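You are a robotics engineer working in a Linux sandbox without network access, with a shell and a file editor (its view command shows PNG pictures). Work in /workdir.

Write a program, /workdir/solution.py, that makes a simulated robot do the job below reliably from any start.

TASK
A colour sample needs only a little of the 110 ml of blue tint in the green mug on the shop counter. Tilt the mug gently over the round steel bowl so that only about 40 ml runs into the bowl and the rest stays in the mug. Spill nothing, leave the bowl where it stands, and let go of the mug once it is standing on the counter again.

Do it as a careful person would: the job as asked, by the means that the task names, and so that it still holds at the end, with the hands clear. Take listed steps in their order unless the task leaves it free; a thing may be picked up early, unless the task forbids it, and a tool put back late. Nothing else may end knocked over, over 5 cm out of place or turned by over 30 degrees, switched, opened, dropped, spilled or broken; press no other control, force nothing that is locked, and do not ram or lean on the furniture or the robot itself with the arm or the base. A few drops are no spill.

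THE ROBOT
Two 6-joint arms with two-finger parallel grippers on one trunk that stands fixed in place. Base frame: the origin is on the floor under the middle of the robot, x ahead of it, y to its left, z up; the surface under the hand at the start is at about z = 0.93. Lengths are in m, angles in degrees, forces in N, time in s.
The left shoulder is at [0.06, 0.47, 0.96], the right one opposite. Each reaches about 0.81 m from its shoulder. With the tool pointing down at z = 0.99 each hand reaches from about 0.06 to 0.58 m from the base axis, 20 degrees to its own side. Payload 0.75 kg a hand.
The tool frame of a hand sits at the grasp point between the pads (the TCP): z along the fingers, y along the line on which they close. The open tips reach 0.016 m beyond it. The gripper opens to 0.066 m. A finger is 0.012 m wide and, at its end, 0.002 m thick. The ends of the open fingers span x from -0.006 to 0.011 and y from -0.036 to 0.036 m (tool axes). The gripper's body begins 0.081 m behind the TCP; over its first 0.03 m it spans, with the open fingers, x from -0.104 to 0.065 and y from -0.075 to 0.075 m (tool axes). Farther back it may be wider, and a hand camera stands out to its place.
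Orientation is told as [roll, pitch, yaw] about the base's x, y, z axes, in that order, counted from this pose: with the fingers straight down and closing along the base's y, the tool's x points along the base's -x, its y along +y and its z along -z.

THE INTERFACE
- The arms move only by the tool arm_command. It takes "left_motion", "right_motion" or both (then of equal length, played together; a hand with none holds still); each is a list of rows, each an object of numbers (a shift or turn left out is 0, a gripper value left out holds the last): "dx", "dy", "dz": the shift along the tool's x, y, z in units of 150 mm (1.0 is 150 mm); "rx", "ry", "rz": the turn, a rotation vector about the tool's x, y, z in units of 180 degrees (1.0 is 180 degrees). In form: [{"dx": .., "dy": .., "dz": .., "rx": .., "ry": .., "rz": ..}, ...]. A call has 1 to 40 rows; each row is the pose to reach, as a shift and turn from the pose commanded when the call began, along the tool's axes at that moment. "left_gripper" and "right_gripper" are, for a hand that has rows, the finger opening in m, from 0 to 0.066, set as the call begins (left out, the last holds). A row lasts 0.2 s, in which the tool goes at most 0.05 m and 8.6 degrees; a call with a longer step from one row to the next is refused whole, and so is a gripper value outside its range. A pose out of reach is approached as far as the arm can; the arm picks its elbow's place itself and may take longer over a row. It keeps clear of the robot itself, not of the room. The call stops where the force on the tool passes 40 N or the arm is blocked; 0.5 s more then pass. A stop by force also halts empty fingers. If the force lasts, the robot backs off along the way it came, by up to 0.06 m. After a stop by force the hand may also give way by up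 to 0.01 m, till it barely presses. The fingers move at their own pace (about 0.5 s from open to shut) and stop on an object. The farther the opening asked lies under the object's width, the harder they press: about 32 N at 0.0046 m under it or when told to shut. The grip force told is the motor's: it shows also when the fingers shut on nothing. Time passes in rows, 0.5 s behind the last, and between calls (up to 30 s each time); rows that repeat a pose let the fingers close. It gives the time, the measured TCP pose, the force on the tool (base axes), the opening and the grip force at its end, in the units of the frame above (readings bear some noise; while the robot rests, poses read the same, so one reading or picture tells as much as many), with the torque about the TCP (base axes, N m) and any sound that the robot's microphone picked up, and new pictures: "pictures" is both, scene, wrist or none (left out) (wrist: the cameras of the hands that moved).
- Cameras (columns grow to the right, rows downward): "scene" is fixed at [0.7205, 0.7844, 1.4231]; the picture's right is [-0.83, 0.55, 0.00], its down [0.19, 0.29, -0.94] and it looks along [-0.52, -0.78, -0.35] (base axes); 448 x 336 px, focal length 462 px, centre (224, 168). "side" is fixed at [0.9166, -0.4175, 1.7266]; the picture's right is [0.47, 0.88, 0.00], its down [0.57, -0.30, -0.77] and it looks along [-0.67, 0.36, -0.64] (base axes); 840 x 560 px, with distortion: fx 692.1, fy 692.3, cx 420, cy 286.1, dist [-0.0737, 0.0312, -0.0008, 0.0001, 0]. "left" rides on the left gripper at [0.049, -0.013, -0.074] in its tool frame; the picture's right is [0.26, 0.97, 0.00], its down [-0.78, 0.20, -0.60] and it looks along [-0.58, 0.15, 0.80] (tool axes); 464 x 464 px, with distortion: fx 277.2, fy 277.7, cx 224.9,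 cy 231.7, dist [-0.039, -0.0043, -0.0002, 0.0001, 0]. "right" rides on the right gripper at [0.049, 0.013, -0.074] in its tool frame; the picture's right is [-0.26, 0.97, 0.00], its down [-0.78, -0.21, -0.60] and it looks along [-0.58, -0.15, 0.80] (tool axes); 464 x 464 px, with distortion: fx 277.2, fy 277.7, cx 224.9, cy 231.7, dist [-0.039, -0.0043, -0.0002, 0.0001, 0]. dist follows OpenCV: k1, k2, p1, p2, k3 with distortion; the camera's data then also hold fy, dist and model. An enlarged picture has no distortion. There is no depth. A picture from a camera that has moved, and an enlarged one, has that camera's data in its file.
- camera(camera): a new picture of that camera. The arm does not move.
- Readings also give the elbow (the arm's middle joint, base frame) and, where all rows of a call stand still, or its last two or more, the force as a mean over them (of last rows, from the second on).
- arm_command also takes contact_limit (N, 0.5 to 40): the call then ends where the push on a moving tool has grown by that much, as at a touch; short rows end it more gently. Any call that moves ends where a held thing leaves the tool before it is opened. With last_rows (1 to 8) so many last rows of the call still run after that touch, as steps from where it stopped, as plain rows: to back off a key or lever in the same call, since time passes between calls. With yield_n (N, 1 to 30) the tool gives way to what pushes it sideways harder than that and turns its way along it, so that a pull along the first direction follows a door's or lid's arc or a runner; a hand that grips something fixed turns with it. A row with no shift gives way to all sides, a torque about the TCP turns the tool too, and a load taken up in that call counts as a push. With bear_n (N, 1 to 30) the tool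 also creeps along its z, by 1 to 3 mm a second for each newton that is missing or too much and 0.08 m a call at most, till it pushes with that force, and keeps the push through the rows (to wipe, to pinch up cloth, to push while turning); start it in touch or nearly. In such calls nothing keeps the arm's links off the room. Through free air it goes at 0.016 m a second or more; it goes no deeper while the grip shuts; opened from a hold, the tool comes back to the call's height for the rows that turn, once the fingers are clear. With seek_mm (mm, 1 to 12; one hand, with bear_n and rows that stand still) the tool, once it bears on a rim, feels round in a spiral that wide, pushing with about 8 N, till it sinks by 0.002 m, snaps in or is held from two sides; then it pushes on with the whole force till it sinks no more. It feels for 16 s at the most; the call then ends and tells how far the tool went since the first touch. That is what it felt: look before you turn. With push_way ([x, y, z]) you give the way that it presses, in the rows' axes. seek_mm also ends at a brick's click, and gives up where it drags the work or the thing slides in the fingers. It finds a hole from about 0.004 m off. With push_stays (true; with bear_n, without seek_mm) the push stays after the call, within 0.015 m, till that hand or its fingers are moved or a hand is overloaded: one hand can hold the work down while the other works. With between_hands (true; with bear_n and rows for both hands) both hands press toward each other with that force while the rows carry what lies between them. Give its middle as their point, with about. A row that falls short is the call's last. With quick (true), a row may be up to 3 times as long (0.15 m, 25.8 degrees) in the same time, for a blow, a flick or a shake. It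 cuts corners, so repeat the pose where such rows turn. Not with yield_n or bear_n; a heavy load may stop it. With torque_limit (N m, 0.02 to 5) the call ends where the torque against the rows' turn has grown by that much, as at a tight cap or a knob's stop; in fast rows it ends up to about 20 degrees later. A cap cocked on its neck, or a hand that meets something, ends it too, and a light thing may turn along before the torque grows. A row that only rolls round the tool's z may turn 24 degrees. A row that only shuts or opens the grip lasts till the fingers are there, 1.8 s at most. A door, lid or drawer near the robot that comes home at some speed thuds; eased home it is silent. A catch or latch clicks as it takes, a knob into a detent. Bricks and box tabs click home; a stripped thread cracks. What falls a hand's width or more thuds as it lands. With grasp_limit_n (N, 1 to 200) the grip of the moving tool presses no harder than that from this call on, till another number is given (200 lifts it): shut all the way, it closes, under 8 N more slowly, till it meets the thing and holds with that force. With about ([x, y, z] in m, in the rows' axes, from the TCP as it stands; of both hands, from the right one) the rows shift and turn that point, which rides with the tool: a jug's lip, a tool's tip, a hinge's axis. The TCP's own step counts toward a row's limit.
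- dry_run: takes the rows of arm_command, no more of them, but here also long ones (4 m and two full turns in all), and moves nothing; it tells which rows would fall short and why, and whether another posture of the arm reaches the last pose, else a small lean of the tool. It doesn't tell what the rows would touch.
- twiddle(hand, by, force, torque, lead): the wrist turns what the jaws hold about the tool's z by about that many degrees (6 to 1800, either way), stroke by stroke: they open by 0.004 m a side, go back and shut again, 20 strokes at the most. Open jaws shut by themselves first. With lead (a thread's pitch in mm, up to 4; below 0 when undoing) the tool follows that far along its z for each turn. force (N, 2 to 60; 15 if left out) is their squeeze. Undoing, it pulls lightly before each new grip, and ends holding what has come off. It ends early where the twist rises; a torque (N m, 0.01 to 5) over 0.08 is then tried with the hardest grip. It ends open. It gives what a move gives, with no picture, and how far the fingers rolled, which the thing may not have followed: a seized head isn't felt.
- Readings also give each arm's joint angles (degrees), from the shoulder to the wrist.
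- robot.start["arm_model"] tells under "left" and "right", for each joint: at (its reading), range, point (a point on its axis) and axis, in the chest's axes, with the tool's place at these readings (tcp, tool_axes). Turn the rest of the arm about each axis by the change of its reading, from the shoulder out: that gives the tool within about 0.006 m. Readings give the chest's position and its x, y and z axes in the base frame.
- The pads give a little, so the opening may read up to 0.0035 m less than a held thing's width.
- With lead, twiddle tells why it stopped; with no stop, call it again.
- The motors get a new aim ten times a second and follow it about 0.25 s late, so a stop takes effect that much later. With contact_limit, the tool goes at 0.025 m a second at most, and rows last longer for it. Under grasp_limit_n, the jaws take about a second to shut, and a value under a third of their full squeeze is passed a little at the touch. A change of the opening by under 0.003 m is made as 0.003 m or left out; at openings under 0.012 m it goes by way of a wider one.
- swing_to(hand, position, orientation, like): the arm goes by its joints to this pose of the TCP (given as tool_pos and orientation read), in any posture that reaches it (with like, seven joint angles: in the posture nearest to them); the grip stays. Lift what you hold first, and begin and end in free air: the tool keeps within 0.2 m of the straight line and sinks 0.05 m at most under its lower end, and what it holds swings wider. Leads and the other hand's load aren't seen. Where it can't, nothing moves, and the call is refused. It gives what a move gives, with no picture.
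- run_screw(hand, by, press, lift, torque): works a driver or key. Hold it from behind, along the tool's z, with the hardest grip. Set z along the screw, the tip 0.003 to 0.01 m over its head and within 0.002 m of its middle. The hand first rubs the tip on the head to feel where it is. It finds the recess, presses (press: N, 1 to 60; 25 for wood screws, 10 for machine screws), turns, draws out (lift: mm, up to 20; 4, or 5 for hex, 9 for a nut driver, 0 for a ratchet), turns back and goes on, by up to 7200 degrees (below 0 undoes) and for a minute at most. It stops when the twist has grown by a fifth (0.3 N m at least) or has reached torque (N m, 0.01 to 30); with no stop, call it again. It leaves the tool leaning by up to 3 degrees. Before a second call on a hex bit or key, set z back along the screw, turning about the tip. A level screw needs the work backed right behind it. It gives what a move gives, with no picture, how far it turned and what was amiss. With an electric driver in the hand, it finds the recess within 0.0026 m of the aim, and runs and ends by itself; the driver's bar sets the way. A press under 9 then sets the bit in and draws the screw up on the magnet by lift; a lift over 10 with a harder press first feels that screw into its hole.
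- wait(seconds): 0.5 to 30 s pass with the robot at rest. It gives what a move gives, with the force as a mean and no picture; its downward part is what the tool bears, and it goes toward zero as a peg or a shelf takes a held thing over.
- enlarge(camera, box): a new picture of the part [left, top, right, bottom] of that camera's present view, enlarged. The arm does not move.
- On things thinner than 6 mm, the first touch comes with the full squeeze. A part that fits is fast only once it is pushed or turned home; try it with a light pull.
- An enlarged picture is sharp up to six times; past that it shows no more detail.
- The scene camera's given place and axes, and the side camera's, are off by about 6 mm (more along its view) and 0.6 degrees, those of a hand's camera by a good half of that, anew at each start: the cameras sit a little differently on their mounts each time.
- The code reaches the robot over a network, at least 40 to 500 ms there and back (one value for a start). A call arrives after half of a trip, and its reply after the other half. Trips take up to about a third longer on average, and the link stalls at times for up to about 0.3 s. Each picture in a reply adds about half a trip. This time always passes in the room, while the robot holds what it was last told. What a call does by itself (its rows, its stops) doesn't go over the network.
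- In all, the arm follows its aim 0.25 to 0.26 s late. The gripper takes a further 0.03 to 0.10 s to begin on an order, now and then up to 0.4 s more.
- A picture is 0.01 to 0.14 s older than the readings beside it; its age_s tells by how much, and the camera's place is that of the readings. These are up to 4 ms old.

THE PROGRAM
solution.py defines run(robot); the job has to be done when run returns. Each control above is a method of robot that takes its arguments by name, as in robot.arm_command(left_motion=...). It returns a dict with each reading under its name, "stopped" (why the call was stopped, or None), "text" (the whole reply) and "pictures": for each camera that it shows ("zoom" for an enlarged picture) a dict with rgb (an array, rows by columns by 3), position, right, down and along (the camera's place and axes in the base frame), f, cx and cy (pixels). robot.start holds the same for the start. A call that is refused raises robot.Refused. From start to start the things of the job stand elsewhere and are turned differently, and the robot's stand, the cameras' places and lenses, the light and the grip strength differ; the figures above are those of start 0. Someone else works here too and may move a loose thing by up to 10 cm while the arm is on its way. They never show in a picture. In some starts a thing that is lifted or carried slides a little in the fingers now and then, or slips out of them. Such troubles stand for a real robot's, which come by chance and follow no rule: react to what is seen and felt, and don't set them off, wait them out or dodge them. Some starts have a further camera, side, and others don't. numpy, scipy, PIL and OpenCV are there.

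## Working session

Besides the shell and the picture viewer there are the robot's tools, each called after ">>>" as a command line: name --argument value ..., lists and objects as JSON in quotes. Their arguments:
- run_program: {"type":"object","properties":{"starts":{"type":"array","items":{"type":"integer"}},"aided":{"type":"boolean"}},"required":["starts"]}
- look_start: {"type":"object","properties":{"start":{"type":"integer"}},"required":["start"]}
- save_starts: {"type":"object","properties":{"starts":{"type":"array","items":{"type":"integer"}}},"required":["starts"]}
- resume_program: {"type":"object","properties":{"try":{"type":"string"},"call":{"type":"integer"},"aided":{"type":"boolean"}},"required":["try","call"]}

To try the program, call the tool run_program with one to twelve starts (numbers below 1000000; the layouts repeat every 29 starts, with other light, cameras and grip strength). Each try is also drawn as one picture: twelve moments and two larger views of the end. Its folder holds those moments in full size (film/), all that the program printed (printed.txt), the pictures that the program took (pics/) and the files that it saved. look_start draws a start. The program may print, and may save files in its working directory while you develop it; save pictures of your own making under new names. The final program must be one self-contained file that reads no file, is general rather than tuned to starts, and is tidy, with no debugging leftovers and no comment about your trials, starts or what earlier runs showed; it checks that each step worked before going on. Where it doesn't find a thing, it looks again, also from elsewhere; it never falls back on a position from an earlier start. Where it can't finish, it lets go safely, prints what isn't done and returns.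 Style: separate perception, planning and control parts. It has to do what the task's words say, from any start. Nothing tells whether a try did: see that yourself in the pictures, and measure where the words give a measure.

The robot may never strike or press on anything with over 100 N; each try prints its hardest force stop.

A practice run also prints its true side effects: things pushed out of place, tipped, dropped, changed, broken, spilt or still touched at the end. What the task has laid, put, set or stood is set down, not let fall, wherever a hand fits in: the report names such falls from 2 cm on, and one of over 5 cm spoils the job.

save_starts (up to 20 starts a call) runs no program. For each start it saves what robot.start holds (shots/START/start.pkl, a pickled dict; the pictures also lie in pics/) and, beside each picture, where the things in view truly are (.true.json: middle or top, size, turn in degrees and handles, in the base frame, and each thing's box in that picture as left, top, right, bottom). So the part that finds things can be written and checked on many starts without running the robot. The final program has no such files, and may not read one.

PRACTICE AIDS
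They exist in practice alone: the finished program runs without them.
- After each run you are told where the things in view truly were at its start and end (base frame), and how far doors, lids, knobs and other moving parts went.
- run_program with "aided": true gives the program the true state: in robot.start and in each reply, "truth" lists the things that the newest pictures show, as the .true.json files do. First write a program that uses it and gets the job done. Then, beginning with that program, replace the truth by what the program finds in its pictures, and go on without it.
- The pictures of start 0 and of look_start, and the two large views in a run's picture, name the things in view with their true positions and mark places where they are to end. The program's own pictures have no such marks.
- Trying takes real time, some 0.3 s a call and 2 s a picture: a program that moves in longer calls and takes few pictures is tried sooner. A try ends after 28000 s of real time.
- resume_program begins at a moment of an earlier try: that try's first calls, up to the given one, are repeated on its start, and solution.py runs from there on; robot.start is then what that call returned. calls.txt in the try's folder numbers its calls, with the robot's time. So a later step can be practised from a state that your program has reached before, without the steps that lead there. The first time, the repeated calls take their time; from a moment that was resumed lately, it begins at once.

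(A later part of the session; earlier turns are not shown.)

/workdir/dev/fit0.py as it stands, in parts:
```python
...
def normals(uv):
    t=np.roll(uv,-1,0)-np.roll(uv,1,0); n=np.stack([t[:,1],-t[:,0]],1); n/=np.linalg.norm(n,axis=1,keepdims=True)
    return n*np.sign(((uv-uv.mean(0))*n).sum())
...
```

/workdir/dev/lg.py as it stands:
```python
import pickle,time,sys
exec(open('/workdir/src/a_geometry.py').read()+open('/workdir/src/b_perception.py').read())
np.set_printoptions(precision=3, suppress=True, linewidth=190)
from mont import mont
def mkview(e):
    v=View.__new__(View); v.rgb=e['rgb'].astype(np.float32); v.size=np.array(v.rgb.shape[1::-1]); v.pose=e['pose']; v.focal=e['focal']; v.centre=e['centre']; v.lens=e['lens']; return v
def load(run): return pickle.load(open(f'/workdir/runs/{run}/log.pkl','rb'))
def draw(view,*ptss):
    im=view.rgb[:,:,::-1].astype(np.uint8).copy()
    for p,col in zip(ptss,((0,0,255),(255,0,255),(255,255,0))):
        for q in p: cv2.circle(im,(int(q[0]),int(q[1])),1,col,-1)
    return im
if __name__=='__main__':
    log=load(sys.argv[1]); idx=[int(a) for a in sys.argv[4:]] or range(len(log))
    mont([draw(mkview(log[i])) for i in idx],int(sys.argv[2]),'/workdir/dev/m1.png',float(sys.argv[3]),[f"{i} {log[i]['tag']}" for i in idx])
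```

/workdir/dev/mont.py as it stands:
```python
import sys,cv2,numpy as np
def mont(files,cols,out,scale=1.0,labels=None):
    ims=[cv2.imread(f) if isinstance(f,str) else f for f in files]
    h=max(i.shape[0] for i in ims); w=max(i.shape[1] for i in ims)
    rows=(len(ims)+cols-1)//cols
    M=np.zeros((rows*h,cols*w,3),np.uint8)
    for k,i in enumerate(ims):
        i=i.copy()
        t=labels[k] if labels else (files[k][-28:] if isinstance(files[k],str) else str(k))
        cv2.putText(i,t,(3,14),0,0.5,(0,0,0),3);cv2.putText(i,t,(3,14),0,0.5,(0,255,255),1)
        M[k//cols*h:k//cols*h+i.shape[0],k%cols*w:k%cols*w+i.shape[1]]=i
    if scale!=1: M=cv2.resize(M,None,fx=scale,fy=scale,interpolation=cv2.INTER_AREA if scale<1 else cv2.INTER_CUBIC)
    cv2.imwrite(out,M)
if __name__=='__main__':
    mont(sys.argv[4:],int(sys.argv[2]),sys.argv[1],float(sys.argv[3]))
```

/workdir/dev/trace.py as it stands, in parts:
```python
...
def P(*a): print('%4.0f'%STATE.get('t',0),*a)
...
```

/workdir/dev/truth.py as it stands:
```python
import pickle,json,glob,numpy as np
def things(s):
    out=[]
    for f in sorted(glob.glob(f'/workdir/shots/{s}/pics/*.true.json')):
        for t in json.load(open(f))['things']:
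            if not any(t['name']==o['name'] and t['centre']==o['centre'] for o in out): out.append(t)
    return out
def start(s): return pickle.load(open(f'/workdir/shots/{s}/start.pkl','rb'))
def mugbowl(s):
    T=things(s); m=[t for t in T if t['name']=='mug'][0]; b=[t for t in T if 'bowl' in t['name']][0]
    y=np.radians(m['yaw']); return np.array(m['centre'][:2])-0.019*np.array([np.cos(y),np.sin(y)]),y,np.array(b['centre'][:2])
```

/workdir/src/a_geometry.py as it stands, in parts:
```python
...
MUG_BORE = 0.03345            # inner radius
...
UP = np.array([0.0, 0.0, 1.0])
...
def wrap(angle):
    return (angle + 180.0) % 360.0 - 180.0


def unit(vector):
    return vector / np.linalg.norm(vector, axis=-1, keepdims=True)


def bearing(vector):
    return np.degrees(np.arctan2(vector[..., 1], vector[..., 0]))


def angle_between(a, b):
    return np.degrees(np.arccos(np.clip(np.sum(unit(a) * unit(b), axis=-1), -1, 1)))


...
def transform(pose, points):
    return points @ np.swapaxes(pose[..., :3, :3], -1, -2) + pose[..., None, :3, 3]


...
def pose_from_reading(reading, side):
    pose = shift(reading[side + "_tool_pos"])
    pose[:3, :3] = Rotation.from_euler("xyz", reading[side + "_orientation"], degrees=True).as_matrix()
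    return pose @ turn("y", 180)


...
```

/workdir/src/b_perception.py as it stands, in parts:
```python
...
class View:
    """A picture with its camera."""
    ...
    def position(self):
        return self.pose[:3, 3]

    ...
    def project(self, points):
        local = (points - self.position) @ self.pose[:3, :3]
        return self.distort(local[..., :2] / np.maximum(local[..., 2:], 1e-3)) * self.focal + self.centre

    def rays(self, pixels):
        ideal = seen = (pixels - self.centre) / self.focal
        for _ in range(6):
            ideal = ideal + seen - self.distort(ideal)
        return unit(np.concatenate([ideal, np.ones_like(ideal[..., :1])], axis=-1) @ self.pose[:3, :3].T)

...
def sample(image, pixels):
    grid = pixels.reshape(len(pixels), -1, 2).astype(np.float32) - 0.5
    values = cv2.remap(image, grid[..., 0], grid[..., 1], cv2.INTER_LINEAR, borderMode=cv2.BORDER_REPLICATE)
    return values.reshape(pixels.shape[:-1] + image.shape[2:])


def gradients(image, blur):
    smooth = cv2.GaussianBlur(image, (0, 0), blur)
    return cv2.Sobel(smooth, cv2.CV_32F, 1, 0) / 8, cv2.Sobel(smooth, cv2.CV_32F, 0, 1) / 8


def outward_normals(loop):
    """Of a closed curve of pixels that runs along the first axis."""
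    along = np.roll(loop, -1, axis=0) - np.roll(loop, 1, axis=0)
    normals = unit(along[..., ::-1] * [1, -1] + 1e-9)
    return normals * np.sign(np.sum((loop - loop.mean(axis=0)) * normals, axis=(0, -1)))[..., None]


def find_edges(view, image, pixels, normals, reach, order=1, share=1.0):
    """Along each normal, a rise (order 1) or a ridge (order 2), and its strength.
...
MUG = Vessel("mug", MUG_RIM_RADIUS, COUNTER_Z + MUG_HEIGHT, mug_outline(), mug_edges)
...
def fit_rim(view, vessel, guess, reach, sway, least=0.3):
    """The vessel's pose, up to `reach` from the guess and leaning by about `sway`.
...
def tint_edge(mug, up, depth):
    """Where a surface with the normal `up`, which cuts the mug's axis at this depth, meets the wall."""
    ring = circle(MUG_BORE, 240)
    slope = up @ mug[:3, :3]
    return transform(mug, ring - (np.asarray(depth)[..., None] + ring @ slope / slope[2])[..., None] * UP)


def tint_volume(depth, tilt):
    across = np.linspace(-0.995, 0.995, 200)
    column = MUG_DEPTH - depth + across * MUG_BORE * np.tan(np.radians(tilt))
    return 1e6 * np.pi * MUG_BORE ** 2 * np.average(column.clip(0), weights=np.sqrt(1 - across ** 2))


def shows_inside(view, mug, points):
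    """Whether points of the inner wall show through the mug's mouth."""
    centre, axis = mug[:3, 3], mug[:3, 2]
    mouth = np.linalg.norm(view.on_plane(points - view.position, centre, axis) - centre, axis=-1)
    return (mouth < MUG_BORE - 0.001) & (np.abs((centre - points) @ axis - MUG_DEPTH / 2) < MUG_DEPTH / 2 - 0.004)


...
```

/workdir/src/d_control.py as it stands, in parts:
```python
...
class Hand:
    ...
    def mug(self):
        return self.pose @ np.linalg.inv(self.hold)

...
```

View /workdir/dev/m1.png

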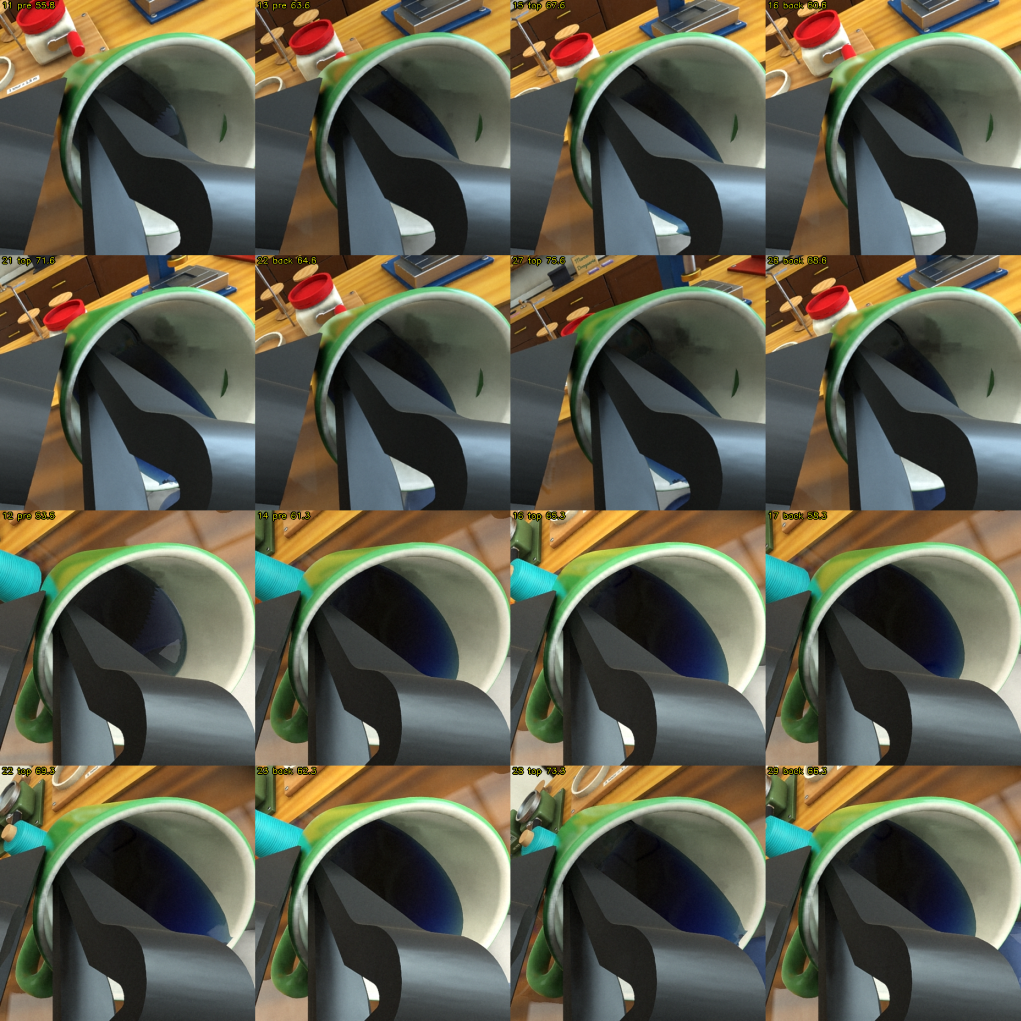

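```bash
cd /workdir/dev && cat > f1.py <<'E'
from lg import *
import sys
def shade_of(v): return v.rgb[...,:2].mean(axis=2)-0.5*v.rgb[...,2]
def edge_pts(v,mug,up,depth,reach):
    sh=shade_of(v); pts=tint_edge(mug,up,depth); px=v.project(pts); n=outward_normals(px)
    found,st=find_edges(v,np.log(sh.clip(0)+8),px,n,reach,share=0.6)
    good=(st>0.03)&(sample(sh,found-4*n)<0.75*sample(sh,found+4*n))&shows_inside(v,mug,pts)
    return found,good,n,px
def hit(v,mug,px):
    Mi=np.linalg.inv(mug); o=transform(Mi,v.position[None])[0]; d=v.rays(px)@mug[:3,:3]
    a=(d[:,:2]**2).sum(1); b=d[:,:2]@o[:2]; c=o[:2]@o[:2]-MUG_BORE**2
    t=(-b+np.sqrt(np.maximum(b*b-a*c,0)))/a
    return o+d*t[:,None]
def coarse(v,mug,up):
    sh=shade_of(v); depths=np.arange(0.03,0.4,0.001)
    points=tint_edge(mug,up,depths).swapaxes(0,1); pixels=v.project(points); normals=outward_normals(pixels)
    dx,dy=(sample(s,pixels) for s in gradients(np.log(sh.clip(0)+8),2.5))
    rise=dx*normals[...,0]+dy*normals[...,1]-2*np.abs(dx*normals[...,1]-dy*normals[...,0])
    return depths[(rise.clip(0,0.1)*shows_inside(v,mug,points)).sum(axis=0).argmax()]
if __name__=='__main__':
  for run in sys.argv[1:]:
    log=[e for e in load(run) if e['tag'] in('pre','top','back','low')]; ims=[]
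    print(run,'V0 %.1f'%log[0]['V0'])
    tr=np.array([e['truth']['tilt'] for e in log]); rd=np.array([angle_between(e['mug'][:3,2],UP) for e in log]); off=np.mean(rd-tr)
    for k,e in enumerate(log):
        v=mkview(e); mug=e['mug']; fit=fit_rim(v,MUG,mug,0.005,4.0); dv=np.linalg.inv(mug)@fit
        ax=unit(np.cross(UP,mug[:3,2])); up=Rotation.from_rotvec(ax*np.radians(off)).apply(UP)
        depth=coarse(v,mug,up)
        for reach in(14,8):
            found,good,n,px=edge_pts(v,mug,up,depth,reach); P=hit(v,mug,found[good]); u=up@mug[:3,:3]
            ds=-(P@u)/u[2]; depth=np.median(ds)
        inl=np.abs(ds-depth)*u[2]<0.0015
        # free plane
        Q=P[inl]; c=Q.mean(0); nn=np.linalg.svd(Q-c)[2][2]; nn*=np.sign(nn[2]); d2=-(c@nn)/nn[2]
        t=angle_between(u,UP)
        print('%-4s true %.1f n%3d V %.1f free: tilt %+.1f az %+.1f V %.1f  fb %.1f rim'%(e['tag'],t,inl.sum(),tint_volume(depth,t),angle_between(nn,UP)-t,wrap(bearing(nn)-bearing(u)),tint_volume(d2,angle_between(nn,UP)),1e3*(depth-MUG_BORE*np.tan(np.radians(t)))*u[2]),(dv[:3,3]*1e3).round(1),np.degrees(dv[:2,2]).round(1))
        ims.append(draw(v,found[good][inl]))
    mont([ims[k] for k in(0,2,5,11,17,23,29,30)],4,'/workdir/dev/m_%s.png'%run,0.55)
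E
python3 f1.py 016_start14
```

```text
016_start14 V0 88.2
pre  true 50.9 n 60 V 91.8 free: tilt +1.1 az -0.4 V 89.1  fb 13.1 rim [-0.1  0.   0. ] [-0. -0.]
pre  true 55.7 n 58 V 89.6 free: tilt +1.1 az -0.6 V 87.1  fb 8.4 rim [ 0.1  0.5 -0.2] [ 0.1 -0.1]
pre  true 58.2 n 44 V 93.5 free: tilt +3.5 az +2.7 V 79.4  fb 5.0 rim [ 0.1 -0.   0. ] [ 0.  -0.1]
top  true 62.6 n 39 V 91.5 free: tilt +3.4 az +2.6 V 77.1  fb 0.9 rim [ 0.3 -0.3  0.1] [ 0.  -0.5]
top  true 62.6 n 42 V 93.6 free: tilt +1.3 az -0.5 V 91.2  fb 0.5 rim [-0.3  1.2 -0.1] [-0.1 -0.4]
back true 56.0 n 61 V 95.1 free: tilt +0.7 az -0.2 V 92.7  fb 6.9 rim [ 0.2 -0.6  0.5] [ 0.2 -0.4]
top  true 64.4 n 36 V 89.6 free: tilt +6.5 az +12.1 V 53.0  fb -0.4 rim [ 0.3  0.4 -0. ] [ 0.4 -0.4]
top  true 64.4 n 35 V 90.0 free: tilt +2.0 az -0.5 V 86.1  fb -0.4 rim [0.2 1.1 0. ] [ 0.1 -0.4]
back true 57.8 n 54 V 97.2 free: tilt -0.2 az -1.5 V 100.1  fb 4.7 rim [ 0.1 -1.   1. ] [ 0.5 -0.5]
top  true 66.2 n 37 V 92.5 free: tilt +1.4 az -0.9 V 92.0  fb -2.6 rim [ 0.  -0.2  0.3] [ 0.3 -0.5]
top  true 66.2 n 35 V 88.9 free: tilt +2.0 az -1.1 V 88.1  fb -2.0 rim [ 0.   1.1 -0.3] [ 0.4 -0.5]
back true 59.7 n 50 V 94.8 free: tilt -0.3 az -1.2 V 97.5  fb 3.2 rim [ 0.2 -1.2  0.6] [ 0.4 -0.7]
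top  true 68.2 n 33 V 90.4 free: tilt +1.3 az -2.5 V 94.8  fb -4.0 rim [ 0.1 -0.2  0.7] [ 0.2 -0.6]
top  true 68.2 n 32 V 84.7 free: tilt +6.6 az +17.4 V 39.5  fb -3.0 rim [-0.   0.8  0.1] [-0.  -0.7]
back true 62.1 n 49 V 89.7 free: tilt -0.3 az -0.7 V 91.8  fb 1.8 rim [ 0.2 -1.4  0.8] [ 0.4 -0.7]
top  true 70.3 n 32 V 85.1 free: tilt +2.3 az +5.0 V 68.8  fb -4.9 rim [-0.  -0.1  0.5] [ 0.4 -0.8]
top  true 70.3 n 31 V 78.8 free: tilt +2.8 az +5.1 V 62.7  fb -3.8 rim [-0.2  0.9  0.5] [ 0.4 -0.6]
back true 64.2 n 46 V 86.4 free: tilt -1.3 az +1.2 V 86.5  fb 0.4 rim [-0.5 -1.   0.9] [ 0.7 -1.1]
top  true 72.1 n 31 V 77.0 free: tilt +2.3 az +7.1 V 57.2  fb -5.0 rim [-0.3  0.1  0.3] [ 0.4 -0.8]
top  true 72.1 n 30 V 65.5 free: tilt +6.8 az +20.7 V 23.2  fb -2.9 rim [-0.2  1.5 -0. ] [ 0.4 -0.7]
back true 65.9 n 46 V 73.3 free: tilt +0.3 az +1.6 V 69.9  fb 1.3 rim [-0.2 -0.9  0.7] [ 0.4 -0.8]
top  true 74.2 n 31 V 64.5 free: tilt +1.7 az +2.8 V 56.5  fb -4.4 rim [ 0.  -0.2  0.5] [ 0.6 -0.8]
top  true 74.2 n 29 V 57.3 free: tilt +3.6 az +10.5 V 34.2  fb -3.1 rim [-0.   1.   0.4] [ 0.5 -0.7]
back true 68.0 n 44 V 64.8 free: tilt -1.7 az -1.5 V 70.8  fb 1.0 rim [-0.3 -1.8  1.2] [ 0.6 -0.9]
top  true 75.9 n 29 V 54.8 free: tilt +0.7 az -2.4 V 60.3  fb -4.0 rim [ 0.1 -0.2  0.7] [ 0.5 -0.9]
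top  true 75.9 n 32 V 47.6 free: tilt +4.6 az +16.0 V 19.4  fb -2.5 rim [0.3 0.9 0.6] [ 0.5 -0.8]
back true 70.4 n 44 V 53.0 free: tilt -0.1 az -0.4 V 53.9  fb 1.2 rim [ 0.2 -1.5  0.8] [ 0.8 -0.9]
top  true 77.9 n 24 V 48.2 free: tilt -0.4 az -6.8 V 65.5  fb -4.3 rim [ 0.  -0.2  0.7] [ 0.7 -0.9]
top  true 77.9 n 26 V 42.0 free: tilt +0.9 az -1.7 V 44.8  fb -3.1 rim [0.1 1.1 0.8] [ 0.6 -0.9]
back true 72.4 n 42 V 46.1 free: tilt -1.0 az -2.3 V 51.4  fb 0.9 rim [-0.2 -0.9  0.8] [ 0.7 -1. ]
low  true 50.8 n 54 V 46.4 free: tilt -2.4 az +1.7 V 48.4  fb 24.1 rim [ 0.4 -1.9  1. ] [ 1.1 -0.8]
```

```bash
cd /workdir/dev && python3 - <<'E'
s=open('f1.py').read()
s=s.replace("    for k,e in enumerate(log):\n","""    Ms=[np.linalg.inv(e['pose'])@fit_rim(mkview(e),MUG,e['mug'],0.005,4.0) for e in log[:3]]
    M=Ms[1]; rd=np.array([angle_between((e['pose']@M)[:3,2],UP) for e in log]); off=np.mean(rd-tr); print('off %.2f sd %.2f'%(off,np.std(rd-tr)))
    for k,e in enumerate(log):
""").replace("mug=e['mug']; fit","mug=e['pose']@M; fit")
open('f1.py','w').write(s)
E
python3 f1.py 016_start14 | cut -c1-120; python3 f1.py 016_start29 016_start5 | grep -v "^top" | cut -c1-120
```

```text
016_start14 V0 88.2
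off 2.57 sd 0.32
pre  true 51.0 n 57 V 90.3 free: tilt +1.1 az -1.1 V 88.3  fb 13.4 rim [-0.   0.1 -0.1] [-0.1  0. ]
pre  true 55.8 n 58 V 89.6 free: tilt +1.0 az -0.2 V 87.3  fb 8.3 rim [-0.  0. -0.] [ 0. -0.]
pre  true 58.3 n 45 V 94.1 free: tilt +1.8 az -0.8 V 90.1  fb 4.8 rim [-0.  -0.   0.1] [-0.  -0.1]
top  true 62.7 n 42 V 93.1 free: tilt +1.6 az -1.6 V 92.0  fb 0.6 rim [-0. -0.  0.] [-0.1 -0.4]
top  true 62.8 n 41 V 93.1 free: tilt +1.2 az -2.7 V 95.1  fb 0.5 rim [-0.  -0.1  0.2] [-0.2 -0.4]
back true 56.0 n 57 V 95.4 free: tilt +1.0 az -0.0 V 91.8  fb 6.9 rim [-0.  -0.1  0.2] [ 0.1 -0.3]
top  true 64.4 n 36 V 92.8 free: tilt +1.3 az -2.3 V 94.5  fb -1.0 rim [-0.  -0.1  0.1] [ 0.2 -0.4]
top  true 64.5 n 38 V 92.9 free: tilt +1.8 az -0.5 V 89.5  fb -1.1 rim [-0.  -0.1  0.2] [ 0.1 -0.4]
back true 57.8 n 51 V 95.9 free: tilt +1.0 az -0.5 V 93.0  fb 4.9 rim [-0.1 -0.1  0.1] [ 0.3 -0.4]
top  true 66.2 n 35 V 92.9 free: tilt +1.3 az -1.8 V 93.9  fb -2.7 rim [-0.  -0.2  0.3] [ 0.2 -0.5]
top  true 66.3 n 37 V 92.2 free: tilt +1.5 az -0.9 V 91.3  fb -2.7 rim [-0.1 -0.2  0.2] [ 0.3 -0.5]
back true 59.7 n 50 V 95.6 free: tilt +0.9 az -0.8 V 93.9  fb 3.1 rim [-0.1 -0.2  0.2] [ 0.4 -0.6]
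top  true 68.2 n 33 V 91.0 free: tilt +1.4 az -1.3 V 91.7  fb -4.1 rim [-0.1 -0.2  0.4] [ 0.1 -0.6]
top  true 68.3 n 35 V 88.0 free: tilt +1.3 az -2.0 V 90.4  fb -3.7 rim [-0.1 -0.2  0.5] [-0.1 -0.8]
back true 62.0 n 50 V 90.6 free: tilt +1.2 az +0.2 V 86.3  fb 1.7 rim [-0.1 -0.3  0.4] [ 0.2 -0.6]
top  true 70.3 n 30 V 84.6 free: tilt +1.9 az +2.9 V 74.3  fb -4.8 rim [-0.1 -0.2  0.4] [ 0.2 -0.7]
top  true 70.4 n 33 V 78.5 free: tilt +2.5 az +5.2 V 62.6  fb -3.8 rim [-0.1 -0.3  0.4] [ 0.3 -0.7]
back true 63.8 n 49 V 81.3 free: tilt +1.0 az -0.1 V 78.5  fb 1.8 rim [-0.1 -0.3  0.5] [ 0.3 -0.7]
top  true 72.1 n 30 V 74.9 free: tilt +2.5 az +6.5 V 56.8  fb -4.6 rim [-0.1 -0.3  0.5] [ 0.3 -0.7]
top  true 72.2 n 33 V 69.5 free: tilt +2.5 az +5.9 V 53.2  fb -3.7 rim [-0.1 -0.3  0.5] [ 0.3 -0.7]
back true 65.9 n 47 V 71.7 free: tilt +2.0 az +3.2 V 61.6  fb 1.7 rim [-0.1 -0.3  0.6] [ 0.3 -0.7]
top  true 74.2 n 31 V 64.8 free: tilt +1.9 az +3.8 V 54.2  fb -4.5 rim [-0.1 -0.3  0.5] [ 0.4 -0.8]
top  true 74.3 n 32 V 59.2 free: tilt +1.7 az +2.8 V 51.4  fb -3.5 rim [-0.1 -0.3  0.5] [ 0.5 -0.8]
back true 67.9 n 45 V 61.7 free: tilt +1.7 az +2.7 V 53.9  fb 1.7 rim [-0.1 -0.3  0.5] [ 0.4 -0.8]
top  true 75.9 n 29 V 55.9 free: tilt +0.5 az -2.4 V 61.5  fb -4.2 rim [-0.1 -0.3  0.6] [ 0.4 -0.8]
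top  true 76.0 n 29 V 51.6 free: tilt +0.8 az -0.8 V 52.8  fb -3.4 rim [-0.1 -0.4  0.6] [ 0.5 -0.9]
back true 70.4 n 44 V 53.4 free: tilt +1.3 az +2.0 V 47.8  fb 1.1 rim [-0.1 -0.4  0.5] [ 0.7 -0.9]
top  true 77.9 n 25 V 47.9 free: tilt +0.1 az -4.4 V 58.7  fb -4.3 rim [-0.1 -0.4  0.6] [ 0.6 -0.8]
top  true 78.0 n 26 V 43.3 free: tilt +0.4 az -2.1 V 47.4  fb -3.4 rim [-0.1 -0.4  0.6] [ 0.5 -0.9]
back true 72.3 n 42 V 44.7 free: tilt +0.0 az -1.4 V 46.6  fb 1.3 rim [-0.1 -0.4  0.7] [ 0.5 -0.9]
low  true 50.7 n 59 V 48.5 free: tilt +1.1 az +3.8 V 43.5  fb 23.7 rim [-0.1 -0.4  0.4] [ 0.9 -0.7]
016_start29 V0 85.4
off 1.58 sd 0.31
pre  true 52.2 n 32 V 80.6 free: tilt +2.5 az +1.2 V 74.7  fb 14.1 rim [-0.  -0.  -0.1] [ 0.2 -0.1]
pre  true 56.6 n 33 V 81.3 free: tilt +2.0 az +0.4 V 77.4  fb 9.2 rim [ 0.  0. -0.] [-0.  0.]
pre  true 60.3 n 44 V 83.0 free: tilt +2.0 az -0.3 V 80.3  fb 5.0 rim [0.  0.  0.1] [0. 0.]
back true 58.0 n 42 V 83.1 free: tilt +2.3 az +0.9 V 78.4  fb 7.3 rim [0.1 0.1 0.1] [-0.   0.2]
back true 59.7 n 42 V 84.0 free: tilt +1.8 az +0.2 V 81.1  fb 5.3 rim [0.1 0.1 0.3] [-0.   0.1]
back true 61.3 n 50 V 83.5 free: tilt +1.3 az -0.2 V 81.5  fb 3.8 rim [0.1 0.1 0.2] [0.  0.3]
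back true 62.9 n 49 V 75.8 free: tilt +1.4 az -0.5 V 74.5  fb 3.8 rim [0.1 0.  0.1] [-0.1  0.4]
back true 65.2 n 46 V 66.6 free: tilt +1.3 az -0.9 V 66.2  fb 3.4 rim [0.2 0.  0.3] [0.2 0.3]
back true 67.2 n 33 V 53.0 free: tilt +1.2 az -0.4 V 52.4  fb 4.4 rim [0.1 0.  0.2] [-0.2  0.2]
back true 69.1 n 30 V 44.6 free: tilt +1.1 az +1.2 V 42.1  fb 4.5 rim [0.2 0.  0.2] [-0.3  0.3]
back true 71.1 n 26 V 36.5 free: tilt +1.6 az +2.2 V 32.5  fb 4.6 rim [0.2 0.  0.1] [-0.8  0.3]
back true 73.4 n 21 V 28.5 free: tilt +1.5 az +2.9 V 24.5  fb 4.5 rim [ 0.2 -0.   0.2] [-0.2  0.3]
low  true 52.1 n 32 V 29.7 free: tilt +0.8 az -1.9 V 31.4  fb 28.0 rim [ 0.2 -0.2 -0.1] [-0.6  0. ]
016_start5 V0 76.6
off -0.13 sd 0.44
pre  true 55.7 n 42 V 67.9 free: tilt +3.3 az +1.9 V 62.4  fb 13.1 rim [ 0.  -0.   0.1] [0.1 0.4]
pre  true 59.9 n 40 V 69.1 free: tilt +2.5 az +1.3 V 63.9  fb 8.3 rim [ 0.   0.  -0.1] [-0.1 -0. ]
pre  true 63.5 n 42 V 69.8 free: tilt +2.4 az +1.3 V 64.8  fb 4.4 rim [-0.   0.   0.1] [-0.   0.2]
back true 60.6 n 47 V 71.1 free: tilt +2.4 az +1.5 V 66.4  fb 7.1 rim [-0.1  0.1  0.1] [-0.  -0.3]
back true 62.4 n 48 V 68.9 free: tilt +2.3 az +1.3 V 64.7  fb 5.7 rim [-0.1  0.2  0.5] [-0.2  0.5]
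back true 64.3 n 45 V 63.3 free: tilt +2.2 az +1.2 V 58.9  fb 5.0 rim [-0.1  0.2  0.2] [-0.3 -0.2]
back true 66.1 n 43 V 52.1 free: tilt +2.1 az +1.0 V 48.8  fb 5.8 rim [-0.1  0.2  0.2] [-0.4 -0.1]
back true 68.3 n 39 V 44.5 free: tilt +2.0 az +1.0 V 41.5  fb 5.3 rim [-0.2  0.2  0.3] [-0.4 -0.1]
back true 70.5 n 36 V 37.6 free: tilt +1.8 az +1.1 V 35.0  fb 4.9 rim [-0.2  0.3  0.2] [-0.4 -0.4]
back true 72.2 n 30 V 28.4 free: tilt +1.8 az +0.7 V 26.6  fb 5.8 rim [-0.1  0.3  0.3] [-0.4 -0.1]
back true 74.2 n 23 V 20.5 free: tilt +1.4 az +0.6 V 19.6  fb 6.3 rim [-0.1  0.3  0.4] [-0.5 -0.1]
back true 76.4 n 18 V 14.8 free: tilt +1.1 az +0.6 V 14.4  fb 6.0 rim [-0.2  0.4  0.1] [-0.3 -1.1]
low  true 55.0 n 26 V 19.0 free: tilt +1.0 az +0.6 V 18.4  fb 29.0 rim [-0.2  0.4  0.8] [-0.8  0.3]
```

```bash
cd /workdir/dev
python3 - <<'E'
from lg import *
from truth import start,mugbowl
S=start(29); 
for run,s in(('016_start29',29),('016_start5',5),('016_start14',14)):
    S=start(s); cam=np.linalg.inv(pose_from_reading(S,'left'))@View(S['pictures']['left']).pose
    log=[e for e in load(run) if e['tag'] in('pre','top','back','low')]; b=mugbowl(s)[2]
    for e in log[3:6]+log[-4:-3]:
        D=np.linalg.inv(e['tool']@cam)@e['pose']
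        m=e['mug']; c=transform(m,np.array([[0.019,0,-0.0475]]))[0]; err=np.array(e['truth']['centre'])-c
        d=-unit(UP-m[:3,2]*(UP@m[:3,2])); lip=m[:3,3]+0.039*d+err
        print(run,e['tag'],(D[:3,3]*1e3).round(1),np.degrees(Rotation.from_matrix(D[:3,:3]).as_rotvec()).round(2),'err',(err*1e3).round(),'lip-bowl',((lip-np.r_[b,1])*1e3).round(),'heading %.0f'%bearing(m[:3,2]))
print(log[0]['truth'])
E
```

```text
016_start29 top [ 3.  -0.7 -1.4] [-0.01  0.03  0.06] err [ 5.  9. -5.] lip-bowl [-4. 21. 63.] heading 160
016_start29 top [ 3.  -0.7 -2.4] [ 0.02 -0.    0.06] err [ 4.  9. -4.] lip-bowl [-5. 21. 64.] heading 160
016_start29 back [ 2.3 -1.4 -1.8] [ 0.09  0.09 -0.04] err [ 4.  7. -2.] lip-bowl [-6. 24. 82.] heading 160
016_start29 top [ 3.4 -0.7 -1. ] [0.   0.08 0.06] err [10. 11. -6.] lip-bowl [-1. 23. 62.] heading 160
016_start5 top [ 0.1 -0.2  6.5] [-0.02 -0.12  0.  ] err [11.  7.  4.] lip-bowl [ 9.  0. 64.] heading -170
016_start5 top [0.8 1.3 7.6] [-0.13 -0.24  0.21] err [11.  8.  2.] lip-bowl [ 9.  1. 62.] heading -170
016_start5 back [-0.4 -0.7  6.6] [0.12 0.27 0.02] err [12.  7.  2.] lip-bowl [12.  2. 64.] heading -170
016_start5 top [-0.  -0.1  6.2] [ 0.02 -0.02  0.08] err [9. 4. 9.] lip-bowl [ 6. -3. 61.] heading -170
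016_start14 top [ 0.9 -1.2  3.1] [-0.08  0.12 -0.04] err [ 4. 11. -8.] lip-bowl [10. 11. 50.] heading -150
016_start14 top [ 2.7 -0.9  3.7] [-0.04 -0.02  0.15] err [ 4. 10. -9.] lip-bowl [10. 10. 49.] heading -150
016_start14 back [ 0.8 -1.3  2.8] [-0.07  0.24 -0.12] err [ 4.  9. -7.] lip-bowl [ 9.  6. 49.] heading -150
016_start14 top [ 1.4 -1.   3.2] [-0.07  0.19  0.  ] err [ 6. 11. -8.] lip-bowl [10. 13. 42.] heading -150
{'name': 'mug', 'centre': [0.398, 0.076, 1.078], 'size': [0.116, 0.078, 0.095], 'yaw': 120.0, 'tilt': 51, 'foot_top_z': [1.013, 1.142], 'handles': [[0.366, 0.118, 1.087]]}
```

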